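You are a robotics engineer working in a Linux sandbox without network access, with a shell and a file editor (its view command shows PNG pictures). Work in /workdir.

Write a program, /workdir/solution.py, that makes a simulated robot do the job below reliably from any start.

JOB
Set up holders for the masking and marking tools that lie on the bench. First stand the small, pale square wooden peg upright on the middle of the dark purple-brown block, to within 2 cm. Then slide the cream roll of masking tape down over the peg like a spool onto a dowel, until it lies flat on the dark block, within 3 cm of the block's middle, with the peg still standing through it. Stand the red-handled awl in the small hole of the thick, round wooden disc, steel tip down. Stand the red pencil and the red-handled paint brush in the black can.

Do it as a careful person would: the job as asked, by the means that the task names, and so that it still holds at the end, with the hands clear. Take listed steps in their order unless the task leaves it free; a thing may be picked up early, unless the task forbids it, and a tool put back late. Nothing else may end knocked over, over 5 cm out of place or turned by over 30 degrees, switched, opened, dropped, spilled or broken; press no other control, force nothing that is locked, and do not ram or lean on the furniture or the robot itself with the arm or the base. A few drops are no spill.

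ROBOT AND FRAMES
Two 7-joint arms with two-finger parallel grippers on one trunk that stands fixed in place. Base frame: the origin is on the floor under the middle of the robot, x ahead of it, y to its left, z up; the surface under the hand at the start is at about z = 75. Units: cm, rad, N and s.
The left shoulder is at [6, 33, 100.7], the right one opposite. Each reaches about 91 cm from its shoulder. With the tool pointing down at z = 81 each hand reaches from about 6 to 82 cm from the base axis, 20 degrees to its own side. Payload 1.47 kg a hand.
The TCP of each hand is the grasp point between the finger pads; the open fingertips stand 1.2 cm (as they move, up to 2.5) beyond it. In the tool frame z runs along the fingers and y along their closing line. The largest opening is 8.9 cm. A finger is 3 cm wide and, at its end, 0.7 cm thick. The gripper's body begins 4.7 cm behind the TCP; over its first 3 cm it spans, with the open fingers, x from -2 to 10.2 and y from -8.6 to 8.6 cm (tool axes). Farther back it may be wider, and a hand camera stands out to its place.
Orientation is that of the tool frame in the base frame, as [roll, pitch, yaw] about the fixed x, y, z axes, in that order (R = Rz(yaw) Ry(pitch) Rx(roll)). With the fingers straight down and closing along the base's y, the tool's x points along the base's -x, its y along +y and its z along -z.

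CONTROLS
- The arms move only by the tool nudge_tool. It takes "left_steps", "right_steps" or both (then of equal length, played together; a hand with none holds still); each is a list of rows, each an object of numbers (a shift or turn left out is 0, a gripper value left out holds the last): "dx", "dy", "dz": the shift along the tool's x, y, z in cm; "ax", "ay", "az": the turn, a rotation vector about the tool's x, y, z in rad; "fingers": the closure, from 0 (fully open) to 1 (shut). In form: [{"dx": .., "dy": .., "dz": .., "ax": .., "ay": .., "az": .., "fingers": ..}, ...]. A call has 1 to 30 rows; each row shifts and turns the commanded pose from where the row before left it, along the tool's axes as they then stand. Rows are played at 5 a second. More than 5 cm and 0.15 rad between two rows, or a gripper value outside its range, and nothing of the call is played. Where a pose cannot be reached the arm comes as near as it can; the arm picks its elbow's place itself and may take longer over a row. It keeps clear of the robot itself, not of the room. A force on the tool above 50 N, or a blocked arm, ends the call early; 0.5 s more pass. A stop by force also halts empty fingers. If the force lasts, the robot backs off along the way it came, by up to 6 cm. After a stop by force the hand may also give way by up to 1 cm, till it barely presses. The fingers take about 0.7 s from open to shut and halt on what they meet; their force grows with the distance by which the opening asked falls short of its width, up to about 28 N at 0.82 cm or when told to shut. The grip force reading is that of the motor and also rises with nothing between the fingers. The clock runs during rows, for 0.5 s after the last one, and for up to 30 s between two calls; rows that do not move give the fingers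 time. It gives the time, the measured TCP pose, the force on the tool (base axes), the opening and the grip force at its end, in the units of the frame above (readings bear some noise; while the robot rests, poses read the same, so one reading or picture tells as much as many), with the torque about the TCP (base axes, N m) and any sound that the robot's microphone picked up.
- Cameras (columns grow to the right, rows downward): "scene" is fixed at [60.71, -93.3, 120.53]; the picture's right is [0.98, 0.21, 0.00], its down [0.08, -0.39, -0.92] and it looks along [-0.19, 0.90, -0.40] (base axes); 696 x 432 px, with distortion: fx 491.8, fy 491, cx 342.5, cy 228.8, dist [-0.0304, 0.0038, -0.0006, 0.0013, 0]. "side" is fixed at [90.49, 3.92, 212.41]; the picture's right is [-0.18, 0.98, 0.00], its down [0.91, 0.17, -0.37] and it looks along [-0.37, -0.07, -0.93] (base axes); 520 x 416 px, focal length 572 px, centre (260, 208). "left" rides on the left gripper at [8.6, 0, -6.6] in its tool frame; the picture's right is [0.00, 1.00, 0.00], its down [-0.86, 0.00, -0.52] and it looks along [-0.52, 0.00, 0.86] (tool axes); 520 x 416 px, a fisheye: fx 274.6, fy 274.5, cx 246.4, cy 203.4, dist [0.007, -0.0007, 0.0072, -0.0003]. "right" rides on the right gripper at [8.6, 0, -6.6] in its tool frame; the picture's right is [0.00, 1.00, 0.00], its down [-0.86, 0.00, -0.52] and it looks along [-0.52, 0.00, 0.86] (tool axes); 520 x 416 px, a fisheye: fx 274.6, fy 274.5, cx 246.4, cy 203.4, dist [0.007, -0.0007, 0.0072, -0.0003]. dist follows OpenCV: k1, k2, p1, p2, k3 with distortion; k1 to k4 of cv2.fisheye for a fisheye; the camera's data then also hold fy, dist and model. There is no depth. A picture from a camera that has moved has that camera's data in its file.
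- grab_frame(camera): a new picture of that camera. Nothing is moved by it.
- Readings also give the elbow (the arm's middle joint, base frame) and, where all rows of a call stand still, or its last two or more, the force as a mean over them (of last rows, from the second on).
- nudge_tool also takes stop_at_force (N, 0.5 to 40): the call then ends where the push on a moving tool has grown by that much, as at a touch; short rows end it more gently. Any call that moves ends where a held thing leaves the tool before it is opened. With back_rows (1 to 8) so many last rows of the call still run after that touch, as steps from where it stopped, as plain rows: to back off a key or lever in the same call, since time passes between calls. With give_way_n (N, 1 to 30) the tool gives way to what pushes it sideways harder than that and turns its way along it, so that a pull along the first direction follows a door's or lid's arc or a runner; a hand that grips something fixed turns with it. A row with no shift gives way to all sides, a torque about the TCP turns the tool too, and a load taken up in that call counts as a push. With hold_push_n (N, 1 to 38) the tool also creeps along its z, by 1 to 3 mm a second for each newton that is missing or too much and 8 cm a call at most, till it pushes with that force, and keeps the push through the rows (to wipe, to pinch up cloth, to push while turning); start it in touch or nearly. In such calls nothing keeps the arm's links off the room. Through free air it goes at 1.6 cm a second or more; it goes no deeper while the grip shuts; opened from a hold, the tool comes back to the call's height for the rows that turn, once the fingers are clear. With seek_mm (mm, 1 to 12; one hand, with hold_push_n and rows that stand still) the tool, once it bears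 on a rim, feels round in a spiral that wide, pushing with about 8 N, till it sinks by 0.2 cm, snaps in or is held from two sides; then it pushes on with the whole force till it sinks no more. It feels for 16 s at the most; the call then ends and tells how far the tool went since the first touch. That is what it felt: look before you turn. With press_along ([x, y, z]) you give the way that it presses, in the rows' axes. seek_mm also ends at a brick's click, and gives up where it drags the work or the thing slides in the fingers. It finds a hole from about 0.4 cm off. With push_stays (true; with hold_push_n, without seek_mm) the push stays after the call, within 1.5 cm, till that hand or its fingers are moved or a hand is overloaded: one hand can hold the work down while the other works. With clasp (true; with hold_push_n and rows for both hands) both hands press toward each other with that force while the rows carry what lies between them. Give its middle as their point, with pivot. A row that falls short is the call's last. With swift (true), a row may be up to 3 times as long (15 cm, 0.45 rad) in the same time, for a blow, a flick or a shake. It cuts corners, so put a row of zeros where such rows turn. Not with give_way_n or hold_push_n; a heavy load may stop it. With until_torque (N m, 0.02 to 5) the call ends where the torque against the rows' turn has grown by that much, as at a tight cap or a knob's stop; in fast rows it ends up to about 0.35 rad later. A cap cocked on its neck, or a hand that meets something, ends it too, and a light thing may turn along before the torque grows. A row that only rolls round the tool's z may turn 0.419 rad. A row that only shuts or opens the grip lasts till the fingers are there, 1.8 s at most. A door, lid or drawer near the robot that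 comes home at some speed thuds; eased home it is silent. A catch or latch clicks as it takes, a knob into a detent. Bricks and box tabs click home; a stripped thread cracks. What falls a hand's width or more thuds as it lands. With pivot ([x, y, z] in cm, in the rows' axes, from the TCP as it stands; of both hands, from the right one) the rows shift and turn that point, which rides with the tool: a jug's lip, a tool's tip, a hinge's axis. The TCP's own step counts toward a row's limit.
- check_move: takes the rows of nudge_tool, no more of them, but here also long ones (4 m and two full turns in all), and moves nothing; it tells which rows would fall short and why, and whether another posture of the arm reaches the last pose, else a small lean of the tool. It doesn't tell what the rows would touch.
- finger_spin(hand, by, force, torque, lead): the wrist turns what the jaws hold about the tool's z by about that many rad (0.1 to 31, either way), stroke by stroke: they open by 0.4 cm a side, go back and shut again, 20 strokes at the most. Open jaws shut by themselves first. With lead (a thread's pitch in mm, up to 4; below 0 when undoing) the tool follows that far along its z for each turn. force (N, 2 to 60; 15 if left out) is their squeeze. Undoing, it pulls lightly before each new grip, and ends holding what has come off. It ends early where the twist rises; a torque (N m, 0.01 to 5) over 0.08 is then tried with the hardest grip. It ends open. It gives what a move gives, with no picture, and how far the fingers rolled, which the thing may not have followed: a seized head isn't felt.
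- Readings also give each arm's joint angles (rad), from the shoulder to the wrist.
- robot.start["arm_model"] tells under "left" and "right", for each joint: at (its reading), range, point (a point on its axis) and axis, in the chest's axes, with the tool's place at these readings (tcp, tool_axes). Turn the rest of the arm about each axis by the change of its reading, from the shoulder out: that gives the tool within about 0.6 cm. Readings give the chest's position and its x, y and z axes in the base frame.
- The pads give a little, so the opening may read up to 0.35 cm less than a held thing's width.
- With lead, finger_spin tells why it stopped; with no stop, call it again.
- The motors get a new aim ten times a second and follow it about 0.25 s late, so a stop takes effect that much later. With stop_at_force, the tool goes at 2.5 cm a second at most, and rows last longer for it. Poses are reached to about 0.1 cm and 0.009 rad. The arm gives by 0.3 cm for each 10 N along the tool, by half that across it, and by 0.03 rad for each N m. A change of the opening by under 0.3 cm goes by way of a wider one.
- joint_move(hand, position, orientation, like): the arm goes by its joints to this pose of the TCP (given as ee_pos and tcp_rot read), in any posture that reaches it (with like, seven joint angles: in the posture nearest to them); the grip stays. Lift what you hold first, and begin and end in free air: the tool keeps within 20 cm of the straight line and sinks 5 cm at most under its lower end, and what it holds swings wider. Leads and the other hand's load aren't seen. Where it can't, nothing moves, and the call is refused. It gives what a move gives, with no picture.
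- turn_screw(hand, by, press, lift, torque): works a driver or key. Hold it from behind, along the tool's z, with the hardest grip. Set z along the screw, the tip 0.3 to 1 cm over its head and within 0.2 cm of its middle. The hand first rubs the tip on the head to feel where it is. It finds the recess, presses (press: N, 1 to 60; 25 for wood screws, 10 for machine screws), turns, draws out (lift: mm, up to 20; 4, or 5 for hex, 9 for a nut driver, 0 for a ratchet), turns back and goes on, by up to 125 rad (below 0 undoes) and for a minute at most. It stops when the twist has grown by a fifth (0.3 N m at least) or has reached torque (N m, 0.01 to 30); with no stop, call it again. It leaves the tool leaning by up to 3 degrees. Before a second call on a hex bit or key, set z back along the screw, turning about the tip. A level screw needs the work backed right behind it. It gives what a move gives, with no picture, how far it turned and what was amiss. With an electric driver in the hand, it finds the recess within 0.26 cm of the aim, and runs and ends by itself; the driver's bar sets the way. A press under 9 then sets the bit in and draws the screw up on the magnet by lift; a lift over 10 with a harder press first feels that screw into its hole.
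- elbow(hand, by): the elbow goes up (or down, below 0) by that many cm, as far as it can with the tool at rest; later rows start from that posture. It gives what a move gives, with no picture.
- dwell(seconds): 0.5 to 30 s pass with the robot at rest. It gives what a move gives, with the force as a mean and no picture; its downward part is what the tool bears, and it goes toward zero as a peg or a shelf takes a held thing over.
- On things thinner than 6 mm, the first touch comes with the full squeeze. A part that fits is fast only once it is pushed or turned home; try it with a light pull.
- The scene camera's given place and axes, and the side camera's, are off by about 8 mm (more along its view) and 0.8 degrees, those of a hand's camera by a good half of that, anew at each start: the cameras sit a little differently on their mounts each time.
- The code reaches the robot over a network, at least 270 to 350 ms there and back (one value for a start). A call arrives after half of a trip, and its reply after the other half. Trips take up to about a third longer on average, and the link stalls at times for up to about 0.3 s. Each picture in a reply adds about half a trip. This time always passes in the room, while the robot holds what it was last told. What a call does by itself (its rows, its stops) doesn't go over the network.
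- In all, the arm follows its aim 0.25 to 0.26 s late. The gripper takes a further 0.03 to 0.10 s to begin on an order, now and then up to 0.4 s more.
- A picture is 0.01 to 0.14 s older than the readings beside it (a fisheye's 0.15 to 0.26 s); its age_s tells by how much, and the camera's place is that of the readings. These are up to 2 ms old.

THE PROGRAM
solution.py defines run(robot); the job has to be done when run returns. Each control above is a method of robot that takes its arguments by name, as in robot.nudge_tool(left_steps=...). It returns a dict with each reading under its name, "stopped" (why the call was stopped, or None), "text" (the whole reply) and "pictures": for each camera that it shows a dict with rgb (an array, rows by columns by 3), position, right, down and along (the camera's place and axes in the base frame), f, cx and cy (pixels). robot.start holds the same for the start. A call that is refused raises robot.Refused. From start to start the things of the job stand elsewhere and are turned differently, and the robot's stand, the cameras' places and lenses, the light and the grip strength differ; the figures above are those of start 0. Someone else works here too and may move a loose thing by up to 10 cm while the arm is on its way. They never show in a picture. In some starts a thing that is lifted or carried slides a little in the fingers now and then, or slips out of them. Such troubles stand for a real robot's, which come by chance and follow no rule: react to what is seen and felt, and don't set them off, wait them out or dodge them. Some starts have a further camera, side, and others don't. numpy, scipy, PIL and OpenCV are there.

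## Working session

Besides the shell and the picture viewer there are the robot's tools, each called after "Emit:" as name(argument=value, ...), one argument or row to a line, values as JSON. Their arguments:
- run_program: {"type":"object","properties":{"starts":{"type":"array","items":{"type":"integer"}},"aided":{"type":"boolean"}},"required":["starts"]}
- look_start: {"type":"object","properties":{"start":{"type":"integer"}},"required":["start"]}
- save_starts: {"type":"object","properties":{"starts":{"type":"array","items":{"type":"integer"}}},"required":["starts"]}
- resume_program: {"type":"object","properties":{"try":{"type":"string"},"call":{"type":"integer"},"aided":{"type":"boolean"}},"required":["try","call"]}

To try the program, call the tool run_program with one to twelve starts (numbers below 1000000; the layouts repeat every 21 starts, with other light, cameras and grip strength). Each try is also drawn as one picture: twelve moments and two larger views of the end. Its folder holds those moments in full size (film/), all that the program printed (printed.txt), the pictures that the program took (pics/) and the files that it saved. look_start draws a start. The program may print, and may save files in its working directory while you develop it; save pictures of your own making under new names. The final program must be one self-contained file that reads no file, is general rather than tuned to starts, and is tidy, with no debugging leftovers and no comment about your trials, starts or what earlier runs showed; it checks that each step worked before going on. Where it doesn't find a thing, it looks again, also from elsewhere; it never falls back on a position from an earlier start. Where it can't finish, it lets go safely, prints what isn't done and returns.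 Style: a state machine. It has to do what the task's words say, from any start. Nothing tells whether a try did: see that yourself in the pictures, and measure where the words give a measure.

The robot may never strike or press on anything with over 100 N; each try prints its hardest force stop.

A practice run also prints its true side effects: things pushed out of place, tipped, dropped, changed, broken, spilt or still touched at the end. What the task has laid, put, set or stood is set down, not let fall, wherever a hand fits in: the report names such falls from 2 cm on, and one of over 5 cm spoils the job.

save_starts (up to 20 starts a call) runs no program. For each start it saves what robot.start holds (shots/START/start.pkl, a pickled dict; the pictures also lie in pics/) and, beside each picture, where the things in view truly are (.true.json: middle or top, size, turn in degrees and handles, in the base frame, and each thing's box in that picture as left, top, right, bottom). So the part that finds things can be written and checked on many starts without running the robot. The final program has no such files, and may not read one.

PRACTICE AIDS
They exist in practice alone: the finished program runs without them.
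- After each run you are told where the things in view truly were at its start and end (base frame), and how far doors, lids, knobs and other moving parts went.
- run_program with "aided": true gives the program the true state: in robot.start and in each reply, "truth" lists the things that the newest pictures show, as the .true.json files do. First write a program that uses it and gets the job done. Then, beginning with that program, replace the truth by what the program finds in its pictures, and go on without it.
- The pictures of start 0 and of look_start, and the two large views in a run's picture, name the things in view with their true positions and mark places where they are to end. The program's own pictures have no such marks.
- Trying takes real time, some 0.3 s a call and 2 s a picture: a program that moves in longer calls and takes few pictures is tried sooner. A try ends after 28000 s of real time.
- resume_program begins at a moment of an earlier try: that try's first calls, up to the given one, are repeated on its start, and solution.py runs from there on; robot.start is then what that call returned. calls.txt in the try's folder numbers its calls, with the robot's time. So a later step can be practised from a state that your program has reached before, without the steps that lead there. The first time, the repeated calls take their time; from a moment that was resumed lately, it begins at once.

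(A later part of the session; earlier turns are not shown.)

```bash
cd /workdir/dev; cat parts/10_head* parts/20_shapes* parts/30_body*
```

```text
"""Set up holders for the masking and marking tools on the bench.

The hand cameras survey the bench, calibrate themselves on its grain and map the clutter. Each
thing is then tracked by fitting a model of its outline and colours to the pictures. A state
machine (class Job) takes the steps in turn: plan, approach, grasp, carry, align, lower, release
and check, with states to find a thing again and to give up safely.

Units are cm, N and s; angles are in rad unless they are called degrees. Poses are 4 x 4 matrices.
"""

from collections import Counter
from contextlib import suppress
from dataclasses import dataclass, replace
from enum import Enum, auto
from functools import lru_cache
from itertools import combinations, product

import cv2
import numpy as np
from numpy.linalg import inv
from scipy import fft, ndimage
from scipy.sparse.csgraph import dijkstra
from scipy.spatial.distance import cdist
from scipy.spatial.transform import Rotation

BENCH = 75.0
AREA = ((16.0, 96.0), (-76.0, 68.0))
WITHIN_REACH = ((16.0, 88.0), (-66.0, 60.0))
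FULL_OPENING = 8.88
SIDES = ("left", "right")
X, Y, Z = np.eye(3)
RANDOM = np.random.default_rng(0)


class Setback(Exception):
    """A move or a measurement did not go as planned."""


class Refusal(Setback):
    """The robot would not make a move, and stands as before."""


# ------------------------------------------------------------------------------------ geometry

def frame(position=(0, 0, 0), rotation=np.eye(3)):
    pose = np.eye(4)
    pose[:3, :3], pose[:3, 3] = rotation, position
    return pose


def shift(x=0.0, y=0.0, z=0.0):
    return frame((x, y, z))


def turn(axis, degrees):
    return frame(rotation=Rotation.from_rotvec(axis * np.radians(degrees)).as_matrix())


def raised(pose, height):
    return shift(z=height) @ pose


def nudged(pose, change, basis):
    """The pose shifted and turned by six numbers (or rows of six) given in the frame basis."""
    step = np.tile(np.eye(4), change.shape[:-1] + (1, 1))
    step[..., :3, :3] = Rotation.from_rotvec(change[..., 3:]).as_matrix()
    step[..., :3, 3] = change[..., :3]
    return basis @ step @ inv(basis) @ pose


def placed(pose, points):
    return points @ np.swapaxes(pose[..., :3, :3], -1, -2) + pose[..., None, :3, 3]


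def local(pose, points):
    return (points - pose[:3, 3]) @ pose[:3, :3]


def dot(a, b):
    return np.einsum("...i,...i", a, b)


def norm(vectors):
    return np.sqrt(dot(vectors, vectors))


def unit(vectors):
    return vectors / (norm(vectors)[..., None] + 1e-9)


def roll_pitch_yaw(pose):
    yaw = np.arctan2(pose[1, 0], pose[0, 0])
    rest = turn(Z, -np.degrees(yaw)) @ pose
    return [float(np.arctan2(-rest[1, 2], rest[1, 1])), float(np.arctan2(-rest[2, 0], rest[0, 0])),
            float(yaw)]


def angle_between(a, b):
    return Rotation.from_matrix(a[:3, :3].T @ b[:3, :3]).magnitude()


def distance_between(a, b):
    return norm(a[:3, 3] - b[:3, 3])


def has_moved(before, after):
    return distance_between(before, after) > 1.5 or angle_between(before, after) > 0.2


def line_of_poses(a, b, stride, swing=0.12):
    """Poses along the straight way from a to b, without a."""
    twist = Rotation.from_matrix(a[:3, :3].T @ b[:3, :3]).as_rotvec()
    count = int(max(distance_between(a, b) / stride, norm(twist) / swing)) + 1
    return [frame(a[:3, 3] + (b[:3, 3] - a[:3, 3]) * t,
                  a[:3, :3] @ Rotation.from_rotvec(twist * t).as_matrix())
            for t in np.arange(1, count + 1) / count]


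def spaced(low, high, step):
    return np.linspace(low, high, int(np.ceil(abs(high - low) / step)) + 1)


def plane_grid(z, step, area=AREA):
    x, y = np.meshgrid(np.arange(*area[0], step), np.arange(*area[1], step), indexing="ij")
    return np.stack([x, y, np.full_like(x, z)], -1)


def ring(radius, z, count):
    angle = np.arange(count) * 2 * np.pi / count
    return np.stack([radius * np.cos(angle), radius * np.sin(angle), np.full(count, z)], -1)


def slab_distance(excess):
    """Signed distance to an intersection of slabs, from how far each one is exceeded."""
    return norm(np.maximum(excess, 0)) + np.minimum(excess.max(-1), 0)
# -------------------------------------------------------------------------------------- shapes
#
# Every shape has, in its own frame:
#   cloud            points on its surface
#   pieces           clouds whose hulls make it up
#   distance(p)      signed distance of points to it
#   outline(eye)     points and tangents of its edges, and which of them the eye sees
#   spots, colours   points on it and the names of the colours expected there
#   yaws             the turns, in degrees, in which to look for it
#   look_alikes      changes of its pose that look much the same

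class Box:
    yaws, look_alikes = range(0, 180, 6), (np.eye(4), turn(Z, 90))

    def __init__(self, size, colour):
        self.half = np.array(size) / 2
        points, tangents, faces = [], [], []
        for axis, a, b in product(range(3), (-1, 1), (-1, 1)):
            along, first, second = np.roll(np.eye(3), -axis, 0) * [[1], [a], [b]]
            for t in np.linspace(-0.85, 0.85, 9):
                points.append((first + second + t * along) * self.half)
                tangents.append(along)
                faces.append((first, second))
        self.points, self.tangents, self.faces = map(np.array, (points, tangents, faces))
        lattice = np.array(list(product(*(spaced(-1, 1, 0.9 / h) for h in self.half))))
        self.cloud = lattice[np.abs(lattice).max(1) == 1] * self.half
        self.pieces = [self.cloud]
        lattice = np.array(list(product((-1, -0.6, 0, 0.6, 1), repeat=3)))
        lattice = lattice[(np.abs(lattice) == 1).sum(1) == 1]
        self.spots, self.normals = lattice * self.half, np.trunc(lattice)
        self.colours = np.full(len(self.spots), colour)

    def distance(self, points):
        return slab_distance(np.abs(points) - self.half)

    def outline(self, eye):
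        sight = unit(eye[..., None, :] - self.points)
        seen = (dot(sight[..., None, :], self.faces) > 0.08).any(-1)
        return self.points + 0 * sight, self.tangents + 0 * sight, seen


class Tube:
    """An upright cylinder with a bore, which a floor may close. Its spots are on rings on its
    top or, at the full radius, around its wall."""

    yaws, look_alikes = (0,), (np.eye(4),)

    def __init__(self, radius, bore, height, floor, colour, spot_radii):
        self.radius, self.bore, self.top, self.floor = radius, bore, height / 2, floor
        self.cloud = np.vstack([ring(r, z, 32) for r in (radius, bore)
                                for z in spaced(-self.top, self.top, 1.3)])
        self.pieces = [self.cloud[(np.arange(len(self.cloud)) - first) % 32 < 5]
                       for first in range(0, 32, 4)]
        self.spots = np.vstack([ring(r, self.top if r < radius else 0, 12) for r in spot_radii])
        self.normals = np.where(self.spots[:, 2:] > 0, Z, self.spots / radius)
        self.colours = np.full(len(self.spots), colour)
        rims = [ring(radius, self.top, 48), ring(radius, -self.top, 24)]
        if not floor:
            rims.append(ring(bore, self.top, 32))
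        self.points = np.vstack(rims)

    def distance(self, points):
        r, z = np.hypot(points[..., 0], points[..., 1]), points[..., 2]
        solid = slab_distance(np.stack([r - self.radius, np.abs(z) - self.top], -1))
        bottom = self.floor - self.top if self.floor else -np.inf
        return np.maximum(solid, -slab_distance(np.stack([r - self.bore, bottom - z], -1)))

    def outline(self, eye):
        sight = unit(eye[..., None, :] - self.points)
        outward = unit(self.points * (1, 1, 0))
        seen = (self.points[:, 2] * sight[..., 2] > 0) | (dot(sight, outward) > 0.1)
        return self.points + 0 * sight, np.cross(Z, outward) + 0 * sight, seen


class Rod:
    """A slim thing along x. Its profile has rows of (place from the head, half width, half
    thickness); its bands have rows of (from, to, colour); marks are lines across it."""

    yaws = range(0, 360, 4)

    def __init__(self, profile, bands, marks):
        self.profile = np.array(profile, float)
        self.length = self.profile[-1, 0]
        self.profile[:, 0] -= self.length / 2
        self.x = spaced(0.4 - self.length / 2, self.length / 2 - 0.4, 0.45)
        self.marks = np.array(marks) - self.length / 2
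        self.cloud = np.vstack([ring(1, 0, 8)[:, [2, 0, 1]] * self.section(x) + x * X
                                for x in spaced(-self.length / 2, self.length / 2, 0.8)])
        self.pieces = [self.cloud]
        spots = [(x - self.length / 2, colour) for start, end, colour in bands
                 for x in spaced(start, end, 0.5)]
        self.spots = np.array([x * X for x, _ in spots])
        self.normals = None
        self.colours = np.array([colour for _, colour in spots])
        red = self.spots[self.colours == "red", 0].mean()
        self.look_alikes = (np.eye(4), shift(2 * red) @ turn(Z, 180))

    def section(self, x):
        """Half sizes across the rod at x, as a vector (0, y, z)."""
        return np.stack([0 * x] + [np.interp(x, *self.profile[:, [0, i]].T) for i in (1, 2)], -1)

    def distance(self, points):
        half = self.section(points[..., 0])[..., 1:]
        round_off = half.min(-1, keepdims=True)
        across = slab_distance(np.abs(points[..., 1:]) - half + round_off) - round_off[..., 0]
        return slab_distance(np.stack([np.abs(points[..., 0]) - self.length / 2, across], -1))

    def outline(self, eye):
        side = unit(np.cross(X, eye))[..., None, :]
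        front = unit(eye * (0, 1, 1))[..., None, :]

        def surface(x, towards):
            return x[:, None] * X + unit(towards * self.section(x)) * self.section(x)

        points = [surface(self.x, side), surface(self.x, -side)]
        tangents = [unit(surface(self.x + 0.2, s) - surface(self.x - 0.2, s))
                    for s in (side, -side)]
        for offset in (-0.4, 0, 0.4):
            middle = self.marks[:, None] * X
            points.append(middle + offset * (surface(self.marks, side) - middle)
                          + 0.5 * (surface(self.marks, front) - middle))
            tangents.append(side + 0 * middle)
        points, tangents = np.concatenate(points, -2), np.concatenate(tangents, -2)
        return points, tangents, np.ones(points.shape[:-1], bool)


@dataclass(eq=False)
class Thing:
    name: str
    shape: object
    sure: float  # the score from which a match counts as this thing
    pose: np.ndarray = None

    @property
    def position(self):
        return self.pose[:3, 3]

    @property
    def cloud(self):
        return placed(self.pose, self.shape.cloud)

    @property
    def top(self):
        return self.cloud[:, 2].max()

    @property
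    def bottom(self):
        return self.cloud[:, 2].min()

    @property
    def lies_on_bench(self):
        return self.bottom < BENCH + 0.3 and self.top < BENCH + 13

    @property
    def is_level(self):
        return np.abs(self.pose[2, :3]).max() > 0.9995

    def distance(self, points):
        return self.shape.distance(local(self.pose, points))


def things_of_the_job():
    brush = Rod([(0, 0.3, 0.2), (0.5, 0.8, 0.4), (1.5, 1.08, 0.5), (2.8, 1.15, 0.55),
                 (4.5, 0.95, 0.5), (6.0, 0.75, 0.5), (7.0, 0.9, 0.5), (8.5, 1.5, 0.55),
                 (10.0, 1.8, 0.6), (12.8, 1.85, 0.6), (13.0, 2.0, 0.6), (17.6, 2.05, 0.55)],
                [(1.2, 9.3, "red"), (10.6, 12.4, "steel"), (13.5, 17.0, "grey")],
                (0.0, 10.0, 13.0, 17.6))
    pencil = Rod([(0, 0.38, 0.38), (15.8, 0.38, 0.38), (17.2, 0.05, 0.05)],
                 [(1.3, 2.0, "steel"), (2.8, 15.3, "red"), (16.1, 16.5, "pine")], (0.0, 2.3, 15.8))
    awl = Rod([(0, 0.5, 0.5), (6.6, 0.5, 0.5), (6.8, 0.17, 0.17), (13.0, 0.15, 0.15),
               (15.0, 0.03, 0.03)], [(0.4, 6.2, "red"), (7.5, 12.5, "plain")], (0.0, 6.7))
    return [Thing("can", Tube(4.8, 4.4, 12.0, 0.4, "black", (1.5, 3.5, 4.8)), 0.45),
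            Thing("block", Box((11.0, 8.5, 4.5), "purple"), 0.4),
            Thing("disc", Tube(5.05, 0.28, 4.6, 1.5, "cream", (1.5, 3.0, 4.3)), 0.58),
            Thing("tape", Tube(5.52, 3.78, 2.5, 0.0, "cream", (4.5, 5.0)), 0.52),
            Thing("peg", Box((3.8, 4.1, 7.8), "pine"), 0.4),
            Thing("brush", brush, 0.5), Thing("pencil", pencil, 0.52), Thing("awl", awl, 0.52)]
# ---------------------------------------------------------------------------- the robot's body

CAMERA = frame((8.6, 0, -6.6), np.array([[0, 1, 0], [-0.855, 0, -0.519], [-0.519, 0, 0.855]]).T)
POINTING_DOWN = turn(Y, 180)
BALL = unit(np.array([way for way in product((-1.0, 0.0, 1.0), repeat=3) if any(way)]))


def knuckle_angle(opening):
    return np.arcsin((opening / 2 - 0.9) / 5.5)


def fingertip(opening):
    """How far the fingertips stand beyond the TCP."""
    return 5.5 * np.cos(knuckle_angle(opening)) - 3.0


def hand_parts(opening):
    """The hand as prisms: (x range, polygon in y and z, room to spare for it), in tool axes."""
    pad, tip, a = opening / 2, fingertip(opening), knuckle_angle(opening)
    elbow = (3.5 + 2.7 * np.cos(a) + 4.85 * np.sin(a), -9.1 - 2.7 * np.sin(a) + 4.85 * np.cos(a))
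    finger = [
        ((-1.5, 1.5), [(pad, tip), (pad + 0.7, tip), (pad + 0.7, tip - 1.1), (pad, tip - 1.1)], 0),
        ((-1.5, 1.5), [(pad, tip - 1.1), (pad + 1.3, tip - 1.1), (pad + 1.3, tip - 3.8),
                       (pad, tip - 3.8)], 0),
        ((-1.5, 1.5), [(pad + 1.3, tip - 3.8), (pad + 1.8, tip - 4.6), (2.7, -7.6), (1.3, -7.6),
                       (pad, tip - 3.8)], 0),
        ((-0.75, 0.75), [(pad + 1.4, tip - 4.0), elbow, (3.5, -9.1)], 0.1)]
    blocks = [((-2.2, 3.1), 5.2, -4.7, -7.0, 0.3), ((-2.7, 3.4), 5.2, -7.0, -10.0, 0.4),
              ((-3.7, 3.7), 5.0, -10.0, -14.0, 0.6), ((-3.9, 3.9), 5.4, -14.0, -18.0, 0.8),
              ((-5.5, -2.0), 1.9, -8.4, -12.6, 0.6), ((3.0, 8.0), 0.6, -9.0, -13.0, 0.6),
              ((7.2, 11.2), 1.5, -6.6, -10.2, 0.8)]
    return ([(span, np.array(polygon) * (side, 1), spare)
             for span, polygon, spare in finger for side in (1, -1)]
            + [(span, np.array([(-y, front), (y, front), (y, back), (-y, back)]), spare)
               for span, y, front, back, spare in blocks])


def prism_points(span, polygon, step):
    edge = np.vstack([a + (b - a) * spaced(0, 1, step / norm(b - a))[:-1, None]
                      for a, b in zip(polygon, np.roll(polygon, 1, 0))])
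    return np.array([(x, *point) for x in spaced(*span, step) for point in edge])


@lru_cache(maxsize=None)
def hand_cloud(opening, step):
    """Points on the hand, and the room that each is to keep."""
    parts = [(prism_points(span, polygon, step * (2 if spare > 0.2 else 1)), spare)
             for span, polygon, spare in hand_parts(opening)]
    return (np.vstack([points for points, _ in parts]),
            np.concatenate([np.full(len(points), spare) for points, spare in parts]))


class Arm:
    """Kinematics of one arm; its methods work on many postures at once."""

    RADII = np.array([7, 7, 7.5, 7, 7, 8, 6, 5.5, 5.5, 5.5, 5.2, 5.2, 4.6, 4.6, 6, 8, 4.5, 3.5])
    UPPER_ARM, FOREARM, LINKS, HAND = slice(0, 5), slice(5, 14), slice(0, 14), slice(14, None)
    ON_TOOL = np.array([(0, 0, -25), (0, 0, -20), (0, 0, -15), (0, 0, -7), (0, 0, 0), (9, 0, -8.4)])

    def __init__(self, side, start):
        model = start["arm_model"][side]
        chest = frame(start["chest position"], np.array(start["chest axes"]).T)
        self.side, self.sign = side, 1 if side == "left" else -1
        self.zero = np.array(model["at"])
        self.low, self.high = np.array(model["range"]).T
        self.low[1] = -1.25  # the upper arm is not to lean far back
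        self.pivots = placed(chest, np.array(model["point"]))
        self.axes = unit(np.array(model["axis"]) @ chest[:3, :3].T)
        self.tool = chest @ frame(model["tcp"], Rotation.from_matrix(
            np.array(model["tool_axes"]).T).as_matrix())
        self.skews = np.array([np.cross(np.eye(3), axis) for axis in self.axes])

    def forward(self, joints):
        """Tool poses, and a point on and the direction of each joint's axis."""
        change = (joints - self.zero)[..., None, None]
        turns = (np.eye(3) + np.sin(change) * self.skews
                 + (1 - np.cos(change)) * (self.skews @ self.skews))
        pose = np.tile(np.eye(4), (len(joints), 1, 1))
        pivots, axes = np.empty((2, len(joints), 7, 3))
        for i in range(7):
            rotation = pose[:, :3, :3]
            pivots[:, i] = rotation @ self.pivots[i] + pose[:, :3, 3]
            axes[:, i] = rotation @ self.axes[i]
            rotation = rotation @ turns[:, i]
            pose[:, :3, :3], pose[:, :3, 3] = rotation, pivots[:, i] - rotation @ self.pivots[i]
        return pose @ self.tool, pivots, axes

    def spheres(self, joints):
        """Tool poses, and the middles of spheres (of RADII) that cover the arm."""
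        tool, pivots, axes = self.forward(joints)
        shoulder, elbow, wrist = pivots[:, 1], pivots[:, 3], pivots[:, 5]
        forearm = axes[:, 4] * ((elbow - wrist) * axes[:, 4]).sum(1, keepdims=True)
        links = ([shoulder - 20 * Z, shoulder - 10 * Z]
                 + [shoulder + (elbow - shoulder) * t for t in (0, 0.33, 0.67, 1)]
                 + [wrist + forearm * t for t in (1, 0.75, 0.5, 0.25)]
                 + [wrist + axes[:, 5] * t for t in (-4, 4)])
        return tool, np.hstack([np.stack(links, 1), placed(tool, self.ON_TOOL)])

    def strain(self, joints):
        """A cost for awkward postures: joints near their ends and a swung-out elbow."""
        room = np.minimum(joints - self.low, self.high - joints)
        return (8 * (np.maximum(0.6 - room, 0) ** 2).sum(-1)
                + 0.5 * joints[..., 2] ** 2 + 0.08 * joints[..., 4] ** 2)

    def solve(self, goals, joints, rounds, relax=0):
        """Postures that reach the goals, starting from the given ones, and whether they do.
        In the first `relax` rounds the elbow also drifts towards less strain."""
        for done in range(rounds):
            tool, pivots, axes = self.forward(joints)
            twist = goals[:, :3, :3] @ np.swapaxes(tool[:, :3, :3], 1, 2)
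            error = np.hstack([(goals - tool)[:, :3, 3] / 30,
                               Rotation.from_matrix(twist).as_rotvec()])[..., None]
            columns = np.concatenate([np.cross(axes, tool[:, None, :3, 3] - pivots) / 30, axes], 2)
            jacobian = np.swapaxes(columns, 1, 2)
            drift = np.zeros(joints.shape + (1,))
            if done < relax:
                probes = joints[:, None] + 0.01 * np.eye(7)
                drift = 25 * (self.strain(joints)[:, None] - self.strain(probes))[..., None]
                drift = np.clip(drift, -0.3, 0.3)
            step = (drift + columns @ np.linalg.solve(jacobian @ columns + 1e-3 * np.eye(6),
                                                      error - jacobian @ drift))[..., 0]
            step /= np.maximum(1, np.abs(step).max(1, keepdims=True) / 0.5)
            joints = np.clip(joints + step, self.low + 0.15, self.high - 0.15)
        return joints, norm(error[..., 0]) < 4e-3

    def seeds(self, goals, joints):
        """For each goal, postures to start solving from: the present one and some plain ones."""
        wrist = goals[:, :3, 3] - 24.7 * goals[:, :3, 2] - self.pivots[0]
        plain = np.array([(0, 0, 0, 2.0, roll, bend, spin) for spin in (-2, 0, 2)
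                          for roll, bend in ((0, 0.8), (1.4, 1.5), (-1.4, 1.5))])
        seeds = np.tile(np.vstack([joints, plain]), (len(goals), 1, 1))
        seeds[:, 1:, 0] = np.arctan2(wrist[:, 1], wrist[:, 0])[:, None] * self.axes[0, 2]
        return seeds


class Body:
    """The robot: its latest readings, its cameras and its plain moves."""

    def __init__(self, robot):
        self.robot, self.reading = robot, robot.start
        self.arms = {side: Arm(side, robot.start) for side in SIDES}
        self.mountings = dict.fromkeys(SIDES, np.eye(4))
        self.bench_tones = dict.fromkeys(SIDES, np.float32([4.8, 0.2, 0.27]))
        self.load = None

    def tool(self, side):
        rotation = Rotation.from_euler("xyz", self.reading[f"{side}_tcp_rot"]).as_matrix()
        return frame(self.reading[f"{side}_ee_pos"], rotation)

    def pads(self, side):
        return self.tool(side) @ shift(z=fingertip(self.opening(side)) - 1.5)

    def joints(self, side):
        return np.array(self.reading[f"{side}_joint angles"])

    def opening(self, side):
        return float(np.clip(self.reading[f"{side}_grip_width"], 0, FULL_OPENING))

    def look(self, side, things):
        parts = []
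        for hand, arm in self.arms.items():
            parts += [placed(self.tool(hand), prism_points(span, polygon, 1.5))
                      for span, polygon, _ in hand_parts(self.opening(hand))]
            middles = arm.spheres(self.joints(hand)[None])[1][0]
            parts += [middle + radius * BALL
                      for middle, radius in zip(middles[Arm.LINKS], Arm.RADII)]
        picture = self.robot.grab_frame(camera=side)["pictures"][side]
        view = View(picture, side, self.mountings[side], self.bench_tones[side], parts, things)
        self.bench_tones[side] = (self.bench_tones[side] + view.bench_tone) / 2
        return view

    def command(self, control, **arguments):
        """Run a control; returns why it stopped early, if it did."""
        try:
            self.reading = control(**arguments)
        except self.robot.Refused as refusal:
            raise Refusal(f"a move was refused: {refusal}") from refusal
        if self.load:
            self.load.thing.pose = self.tool(self.load.side) @ self.load.grip
        return self.reading["stopped"]

    def set_opening(self, side, opening):
        row = {"fingers": float(np.clip(1 - opening / FULL_OPENING, 0, 1))}
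        self.command(self.robot.nudge_tool, **{f"{side}_steps": [row]})

    def feel_for_hole(self, side):
        """Press the load down and feel round with it until it sinks."""
        self.command(self.robot.nudge_tool, hold_push_n=3, seek_mm=5,
                     press_along=(-self.tool(side)[2, :3]).tolist(), **{f"{side}_steps": [{}] * 5})

    def swing(self, side, joints):
        """Go to a posture in the joints' space."""
        goal = self.arms[side].forward(joints[None])[0][0]
        stopped = self.command(self.robot.joint_move, hand=side, position=goal[:3, 3].tolist(),
                               orientation=roll_pitch_yaw(goal), like=joints.tolist())
        if stopped or distance_between(self.tool(side), goal) > 2:
            raise Setback(f"the {side} arm did not arrive: {stopped}")

    def glide(self, side, goals, stride=1.5, touch=None):
        """Go straight from pose to pose. With a touch force, tells whether a touch ended it."""
        poses = [self.tool(side)]
        for goal in goals:
            poses += line_of_poses(poses[-1], goal, stride)
        rows = []
        for before, after in zip(poses, poses[1:]):
            step = inv(before) @ after
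            values = np.r_[step[:3, 3], Rotation.from_matrix(step[:3, :3]).as_rotvec()]
            rows.append(dict(zip(("dx", "dy", "dz", "ax", "ay", "az"), values.tolist())))
        guard = {"stop_at_force": touch} if touch else {}
        for first in range(0, len(rows), 30):
            stopped = self.command(self.robot.nudge_tool, **guard,
                                   **{f"{side}_steps": rows[first:first + 30]})
            if stopped and touch and "force" in stopped:
                return True
            if stopped:
                raise Setback(f"the {side} hand was stopped: {stopped}")
        if distance_between(self.tool(side), poses[-1]) > 1:
            raise Setback(f"the {side} hand fell short")
        return False
```

```bash
cd /workdir/dev; cat parts/40_views* parts/50_fitting*
```

```text
# ------------------------------------------------------------------------------------ pictures

# Brightness, redness and yellowness as logarithms against the bench: usual value and spread.
TONES = {"black": ((-2.0, -0.15, -0.32), (0.9, 0.3, 0.3)),
         "purple": ((-0.75, 0.19, -0.22), (0.7, 0.13, 0.14)),
         "cream": ((0.46, -0.08, -0.06), (0.28, 0.1, 0.1)),
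         "pine": ((0.0, 0.07, 0.18), (0.7, 0.1, 0.09)),
         "steel": ((0.25, -0.14, -0.22), (0.6, 0.15, 0.15)),
         "grey": ((-0.75, -0.03, -0.17), (0.55, 0.25, 0.25))}


def edge_field(tones, softness):
    """Edge normals as vectors of doubled angle; strong edges approach length 1."""
    down, right = np.gradient(cv2.GaussianBlur(tones, (0, 0), 0.8), axis=(0, 1))
    xx, yy = dot(right, right), dot(down, down)
    return np.dstack([xx - yy, 2 * dot(right, down)]) / (xx + yy + softness ** 2)[..., None]


def doubled_normal(tangents):
    x, y = np.moveaxis(unit(tangents), -1, 0)
    return np.stack([y * y - x * x, -2 * x * y], -1)


def sample(image, pixels):
    """The image's values at an array of pixels."""
    table = pixels.reshape(-1, pixels.shape[-2], 2).astype(np.float32)
    return cv2.remap(image, table, None, cv2.INTER_LINEAR).reshape(pixels.shape[:-1]
                                                                   + image.shape[2:])


class View:
    """A picture of a hand's fisheye camera, with its tones taken against the bench's tone; the
    usual one serves if too little of the bench shows. The robot's parts and the things on the
    bench are given as clouds of points."""

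    def __init__(self, picture, side, mounting, usual, robot_parts, things):
        self.side, self.robot_parts = side, robot_parts
        self.focal = np.array([picture["f"], picture["fy"]])
        self.centre = np.array([picture["cx"], picture["cy"]])
        self.lens = np.append(np.array(picture["dist"])[::-1], 1)
        axes = np.column_stack([picture["right"], picture["down"], picture["along"]])
        self.nominal = frame(picture["position"], Rotation.from_matrix(axes).as_matrix())
        self.logs = np.log(np.asarray(picture["rgb"], np.float32) + 10)
        self.mount(mounting)
        tones = self.logs @ np.float32([[1 / 3, 1.5, 0], [1 / 3, -1.5, 1.5], [1 / 3, 0, -1.5]])
        bench = plane_grid(BENCH, 1.0, ((32, 76), (-56, 56))).reshape(-1, 3)
        near = self.sees(bench, self.hidden_by(self.depths, things)) & (norm(bench - self.eye) < 60)
        self.bench_tone = (np.median(sample(tones, self.project(bench[near])), 0)
                           if near.sum() > 300 else usual)
        self.tones = tones - self.bench_tone
        self.edges = cv2.GaussianBlur(edge_field(self.tones, 0.04), (0, 0), 1.0)
        glare = (picture["rgb"].max(-1) > 250) & (picture["rgb"].min(-1) > 200)
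        self.tones[glare, 1:] = TONES["cream"][0][1:]

    def mount(self, mounting):
        """Apply the correction of the camera's place on its mount."""
        self.pose = self.nominal @ mounting
        self.eye = self.pose[:3, 3]
        depths = np.zeros(self.logs.shape[:2], np.float32)
        cv2.circle(depths, tuple(int(v) for v in self.centre), int(1.1 * self.focal[0]), 999, -1)
        depths[:2] = depths[-2:] = depths[:, :2] = depths[:, -2:] = 0
        self.depths = self.hidden_by(depths, self.robot_parts, 5)

    def project(self, points):
        x, y, z = np.moveaxis(local(self.pose, points), -1, 0)
        off_axis = np.hypot(x, y) + 1e-9
        angle = np.minimum(np.arctan2(off_axis, z), 1.5)
        scale = angle * np.polyval(self.lens, angle ** 2) / off_axis
        return self.centre + self.focal * np.stack([x * scale, y * scale], -1)

    def hidden_by(self, depths, clouds, rim=3):
        """How far one sees at each pixel once the hulls of these clouds stand in the way."""
        for cloud in clouds:
            ahead = local(self.pose, cloud)
            cloud = cloud[(ahead[:, 2] > 0.5) & (norm(ahead) > 4.5)]
            if len(cloud) > 3:
                hull = cv2.convexHull(self.project(cloud).astype(np.int32))
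                depth = float(norm(cloud.mean(0) - self.eye))
                layer = cv2.fillConvexPoly(np.full_like(depths, 999), hull, depth)
                depths = np.minimum(depths, cv2.polylines(layer, [hull], True, depth, rim))
        return depths

    def sees(self, points, depths, pixels=None):
        column, row = np.moveaxis(self.project(points) if pixels is None else pixels, -1, 0)
        reach = depths[np.clip(row, 0, depths.shape[0] - 1).astype(int),
                       np.clip(column, 0, depths.shape[1] - 1).astype(int)]
        return norm(points - self.eye) < reach


def bench_matches(views):
    """Marks in the bench's grain that two views share, as (view, view, rays, rays)."""
    step = 0.15
    grid = plane_grid(BENCH, step)
    grains, masks = [], []
    for view in views:
        pixels = view.project(grid)
        light = sample(view.tones[..., 0].copy(), pixels)
        fine, mid, coarse, wide = (cv2.GaussianBlur(light, (0, 0), s) for s in (1, 3, 7, 12))
        grains.append(np.clip(128 + 900 * (fine - coarse), 0, 255).astype(np.uint8))
        plain = (view.sees(grid, view.depths, pixels) & (np.abs(mid - wide) < 0.2)
                 & (norm(grid[..., :2] - view.eye[:2]) < 45))
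        masks.append(cv2.erode(plain.astype(np.uint8), np.ones((23, 23), np.uint8)))
    for i, j in combinations(range(len(views)), 2):
        marks = cv2.goodFeaturesToTrack(grains[i], 40, 0.03, 20, mask=masks[i] & masks[j],
                                        blockSize=11)
        if marks is None:
            continue
        found = cv2.calcOpticalFlowPyrLK(grains[i], grains[j], marks, None, winSize=(25, 25),
                                         maxLevel=2)[0]
        pairs = [(a, b) for a, b in zip(marks[:, 0], found[:, 0]) if norm(a - b) * step < 3.5
                 and cv2.matchTemplate(cv2.getRectSubPix(grains[i], (25, 25), a),
                                       cv2.getRectSubPix(grains[j], (25, 25), b),
                                       cv2.TM_CCOEFF_NORMED)[0, 0] > 0.8]
        if pairs:
            points = grid[0, 0] + np.array(pairs)[..., ::-1] @ np.eye(2, 3) * step
            yield i, j, local(views[i].pose, points[:, 0]), local(views[j].pose, points[:, 1])


def calibrate(views):
    """The corrections of both cameras' mounts that make the views agree on the bench's grain."""
    matches = list(bench_matches(views))
    if sum(len(match[2]) for match in matches) < 60:
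        raise Setback("the cameras find too few marks on the bench")
    spread = np.array([0.5, 0.5, 0.8, 0.009, 0.009, 0.009] * 2)

    def mountings(values):
        return dict(zip(SIDES, nudged(np.eye(4), (values * spread).reshape(2, 6), np.eye(4))))

    def gaps(values):
        mounts = mountings(values)
        poses = [view.nominal @ mounts[view.side] for view in views]
        return np.vstack([on_bench(poses[i], a) - on_bench(poses[j], b) for i, j, a, b in matches])

    def on_bench(pose, rays):
        rays = rays @ pose[:3, :3].T
        return pose[:2, 3] + rays[:, :2] * (BENCH - pose[2, 3]) / rays[:, 2:]

    values = np.zeros(12)
    slopes = np.stack([(gaps(0.1 * e) - gaps(values)).ravel() / 0.1 for e in np.eye(12)], 1)
    for tolerance in (1, 0.5, 0.25, 0.12, 0.08, 0.08, 0.08, 0.08):
        gap = gaps(values)
        weights = np.repeat(100 / (1 + (gap ** 2).sum(1) / tolerance ** 2) ** 2, 2)
        values = values - np.linalg.solve(slopes.T @ (slopes * weights[:, None]) + np.eye(12),
                                          slopes.T @ (weights * gap.ravel()) + values)
    return mountings(values)


def stereo_points(a, b):
    """Points of the scene, from two views that were taken at the same height."""
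    step, base = 0.25, norm(b.eye - a.eye)
    along = unit((b.eye - a.eye) * (1, 1, 0))
    lowest = -int(0.7 * base / step)
    count = 16 * int(2.0 * base / step / 16 + 1)
    columns = np.arange(-42 - (lowest + count) * step, 42 - lowest * step, step)
    grid = ((a.eye + b.eye) / 2 * (1, 1, 0) + BENCH * Z + columns[None, :, None] * along
            + np.arange(-42, 42, step)[:, None, None] * np.cross(Z, along))
    images = [np.clip(60 * sample(v.logs, v.project(grid)) - 110, 0, 255).astype(np.uint8)
              for v in (a, b)]
    matcher = cv2.StereoSGBM_create(lowest, count, 5, P1=150, P2=1200, disp12MaxDiff=1,
                                    preFilterCap=31, uniquenessRatio=12, speckleWindowSize=60,
                                    speckleRange=1)
    disparity = matcher.compute(*images) / 16
    valid = disparity > -5
    offset = disparity[valid, None] * step
    points = grid[valid] + (a.eye - grid[valid]) * offset / (base + offset)
    return points[a.sees(points, a.depths) & b.sees(points, b.depths)]


def height_map(views):
    """Heights over the bench for each square centimetre of AREA; NaN where nothing was seen."""
    shape = plane_grid(0, 1.0).shape[:2]
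    maps = []
    for a, b in combinations(views, 2):
        if a.side == b.side and 8 < norm(a.eye - b.eye) < 24:
            points = stereo_points(a, b)
            counts = np.histogramdd(points + (0.5, 0.5, 0.25 - BENCH), shape + (50,),
                                    AREA + ((-1, 24),))[0]
            above = np.cumsum(counts[..., ::-1], -1) >= 5
            maps.append(np.where(above[..., -1], above.sum(-1) / 2 - 1.5, np.nan))
    maps = np.array(maps)
    backers = np.array([(np.abs(maps - one) <= 1.0).sum(0) for one in maps])
    heights = np.take_along_axis(maps, (backers + np.nan_to_num(maps) / 99).argmax(0)[None], 0)[0]
    return np.where(backers.max(0) >= 2, heights, np.nan)
# ------------------------------------------------------------------- finding things in pictures

def likeness(tones, colour):
    """How well tones match a colour. A plain part only counts, against a match, if it is red."""
    if colour in TONES:
        usual, spread = np.float32(TONES[colour])
        return np.exp(-0.5 * norm((tones - usual) / spread) ** 2)
    return np.clip((tones[..., 1] - 0.3) / 0.4, 0, 1) * (1 if colour == "red" else -1)


def closeness(view, points):
    return 1 / (1 + (norm(points - view.eye) / 38) ** 6)


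class Matcher:
    """Compares poses of a shape with what some views show; other clouds may hide it."""

    def __init__(self, shape, views, others):
        self.shape = shape
        self.sights = [(view, view.hidden_by(view.depths, others)) for view in views]

    def best_sights(self, pose):
        cloud = placed(pose, self.shape.cloud[::5])
        worth = np.array([(view.sees(cloud, depths) * closeness(view, cloud)).mean()
                          for view, depths in self.sights])
        return [self.sights[i] for i in np.argsort(-worth)[:4] if worth[i] >= 0.1 * worth.max()]

    def outline(self, poses, view, depths):
        """The outline's points in the shape's frame, pixels, tangents there and which show."""
        points, tangents, seen = self.shape.outline(placed(inv(poses), view.eye[None])[..., 0, :])
        pixels = view.project(placed(poses, points))
        tangents = view.project(placed(poses, points + 0.1 * tangents)) - pixels
        return points, pixels, tangents, seen & view.sees(placed(poses, points), depths, pixels)

    def score(self, poses):
        """For poses near each other: how well each matches, from 0 to 1."""
        shape = self.shape
        edge = edge_mass = colour = colour_mass = 0
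        for view, depths in self.best_sights(poses[0]):
            weight = closeness(view, poses[0, :3, 3])
            _, pixels, tangents, seen = self.outline(poses, view, depths)
            along = dot(sample(view.edges, pixels), doubled_normal(tangents))
            edge = edge + weight * (along * seen).sum(-1)
            edge_mass = edge_mass + weight * (seen.sum(-1) + 5)
            spots = placed(poses, shape.spots)
            pixels = view.project(spots)
            seen = view.sees(spots, depths, pixels)
            if shape.normals is not None:
                normals = shape.normals @ np.swapaxes(poses[:, :3, :3], 1, 2)
                seen &= dot(unit(view.eye - spots), normals) > 0.15
            tones = sample(view.tones, pixels)
            for name in set(shape.colours):
                these = shape.colours == name
                alike = likeness(tones[:, these], name) * seen[:, these]
                colour = colour + weight * alike.sum(-1)
            colour_mass = colour_mass + weight * ((seen & (shape.colours != "plain")).sum(-1) + 1)
        return np.sqrt(np.maximum(edge / edge_mass, 0) * np.maximum(colour / colour_mass, 0.05))

    def coverage(self, pose, within):
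        """The share of the shape that the best of the views within this distance has in sight."""
        cloud = placed(pose, self.shape.cloud)
        return max([view.sees(cloud, depths).mean() for view, depths in self.sights
                    if norm(view.eye - pose[:3, 3]) < within], default=0)

    def refine(self, pose, spread, basis=None, tries=60):
        """The best pose near this one, and its score. The spread tells how far it may shift and
        turn along the axes of the basis."""
        basis = frame(pose[:3, 3]) if basis is None else basis
        best = np.zeros(6)
        for scale in (1, 0.4, 0.15):
            changes = np.vstack([best, best + scale * RANDOM.normal(size=(tries, 6))])
            scores = self.score(nudged(pose, changes * spread, basis))
            best = changes[np.argmax(scores - 0.004 * (changes ** 2).sum(1))]
        sights = self.best_sights(nudged(pose, best * spread, basis))
        for reach in (4, 3, 2, 2):
            poses = nudged(pose, (best + 0.01 * np.eye(7, 6, -1)) * spread, basis)
            slopes, gaps = map(np.concatenate, zip(*(self.edge_gaps(poses, *sight, reach)
                                                     for sight in sights)))
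            best = best + np.linalg.solve(slopes.T @ slopes + np.eye(6), slopes.T @ gaps - best)
        pose = nudged(pose, best * spread, basis)
        return pose, self.score(pose[None])[0]

    def roam(self, pose, spread, basis, count, allowed=lambda poses: 1):
        """The most promising of the allowed poses in a wide spread around this one."""
        changes = np.zeros((1, 6))
        for scale in (1, 0.3, 0.12):
            changes = np.repeat(changes, count // len(changes), 0)
            changes += scale * RANDOM.normal(size=changes.shape)
            poses = nudged(pose, changes * spread, basis)
            worth = self.score(np.vstack([pose[None], poses]))[1:] * allowed(poses)
            best = np.argsort(0.002 * dot(changes, changes) - worth)[:count // 40]
            changes = changes[best]
        return poses[best]

    def edge_gaps(self, poses, view, depths, reach):
        """Weighted gaps from the first pose's outline to the nearest edges in the picture, and
        how the outline moves on the way to each further pose."""
        points, pixels, tangents, seen = self.outline(poses[0], view, depths)
        normals = unit(tangents)[:, ::-1] * (1, -1)
        offsets = np.arange(-reach - 0.5, reach + 0.6, 0.5)
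        profiles = np.exp(sample(view.logs, pixels[:, None] + offsets[:, None] * normals[:, None]))
        steepness = norm(profiles[:, 2:] - profiles[:, :-2]) / profiles.mean((1, 2))[:, None]
        offsets = offsets[1:-1]
        peak = offsets[(steepness * np.exp(-(offsets / reach) ** 2)).argmax(1)]
        mass = steepness ** 3 * np.exp(-(offsets - peak[:, None]) ** 2 / 2)
        gaps = (mass * offsets).sum(1) / (mass.sum(1) + 1e-12)
        weights = seen * np.minimum(steepness.max(1) / 0.15, 1) / (1 + (2 * gaps / reach) ** 2)
        moves = dot(view.project(placed(poses[1:], points)) - pixels, normals).T / 0.01
        return moves * weights[:, None] / 2, gaps * weights / 2

    def grain(self, pose):
        """How the streaks of the wood run across each of a box's two pairs of long faces."""
        across, along = np.meshgrid(*[np.linspace(-0.8, 0.8, 33)] * 2)
        face, streaks = np.dstack([np.ones_like(across), across, along]), np.zeros((2, 33))
        for (view, depths), quarter in product(self.sights, range(4)):
            facing = turn(Z, 90 * quarter)
            points = placed(pose, placed(facing, face) * self.shape.half)
            sight = view.eye - points[16, 16]
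            slant = dot(unit(sight), (pose @ facing)[:3, 0])
            if slant > 0.2 and norm(sight) < 50 and view.sees(points, depths).mean() > 0.9:
                light = sample(view.tones, view.project(points))[..., 0].mean(0)
                fine, coarse = (ndimage.gaussian_filter1d(light, s, mode="nearest") for s in (1, 2))
                streaks[quarter % 2] += (unit((fine - coarse) * np.hanning(33) ** 0.5)
                                         * slant / norm(sight))
        return streaks

    def level_fields(self, grid, colours):
        """Edges and likeness to the colours on a level grid, as a mean over the views."""
        fields, mass = 0, 0.05
        for view, depths in self.sights:
            pixels = view.project(grid)
            tones = sample(view.tones, pixels)
            weight = np.float32(view.sees(grid, depths, pixels) * closeness(view, grid))[..., None]
            layers = [edge_field(tones, 0.07)] + [likeness(tones, colour) for colour in colours]
            fields, mass = fields + weight * np.dstack(layers), mass + weight
        return np.moveaxis(cv2.GaussianBlur(fields / mass, (0, 0), 0.7), 2, 0)

    def proposals(self, rest, area, count):
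        """Likely poses of the shape as it rests like this, anywhere in the area and at any yaw."""
        shape, step, colours = self.shape, 0.3, sorted(set(self.shape.colours))
        top = placed(rest, shape.spots)[:, 2].max()
        grid = plane_grid(top, step, area)
        rows, columns = grid.shape[:2]
        size = [fft.next_fast_len(n + 32, True) for n in (rows, columns)]
        spectra = fft.rfft2(self.level_fields(grid, colours), size)
        poses = [turn(Z, yaw) @ rest for yaw in shape.yaws]
        best, chosen = np.full((rows, columns), -1.0), np.zeros((rows, columns), int)
        for index, pose in enumerate(poses):
            points, tangents, _ = shape.outline(local(pose, 999 * Z))
            directions = doubled_normal((tangents @ pose[:3, :3].T)[:, 1::-1])
            kernel = np.zeros((len(spectra), *size), np.float32)
            for layers, points, values in (
                    (kernel[:2], placed(pose, points), 1.5 * directions),
                    (kernel[2:], placed(pose, shape.spots), shape.colours[:, None] == colours)):
                level = points[:, 2] > top - 0.8
                cells = np.rint(-points[level, :2] / step).astype(int)
                np.add.at(layers, (slice(None), *cells.T), values[level].T / level.sum())
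            response = fft.irfft2((spectra * fft.rfft2(kernel)).sum(0), size)[:rows, :columns]
            chosen[response > best] = index
            best = np.maximum(best, response)
        peaks = np.argwhere(best == ndimage.maximum_filter(best, 9))
        peaks = peaks[np.argsort(-best[tuple(peaks.T)])[:count]]
        return [shift(*grid[i, j, :2]) @ poses[chosen[i, j]] for i, j in peaks]


def tip_beside_hole(view, hole):
    """A view's measure of how far a dark, upright spike hangs beside a small hole: the direction
    across the view and the distance along it. None if the two cannot be made out."""
    step, sight = 0.04, unit(view.eye - hole)
    aside = unit(np.cross(Z, sight))
    up = np.cross(sight, aside)
    across, along = np.arange(-30, 31) * step, np.arange(-30, 85) * step
    grid = hole + across[:, None] * aside + along[:, None, None] * up
    light = ndimage.gaussian_filter(sample(view.tones, view.project(grid))[..., 0], 1.5)
    beside = np.minimum(np.roll(light, 11, 1), np.roll(light, -11, 1))
    ridge = np.where(np.abs(across) < 0.7, beside - light, 0)
    spot = np.minimum(ridge, np.roll(light, 11, 0) - light)[15:46]
    row = 15 + ndimage.gaussian_filter(spot, 2).max(1).argmax()
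    first = row + int(max(1.2 * up[2], 0.5) / step)
    profiles = [ridge[row - 1:row + 2].mean(0), ridge[first:first + 22].mean(0)]
    if spot.max() < 0.2 or profiles[1].max() < 0.08:
        return None
    hole_at, tip_at = (np.average(across, weights=np.maximum(profile - 0.5 * profile.max(), 0))
                       for profile in profiles)
    return aside, tip_at - hole_at
```

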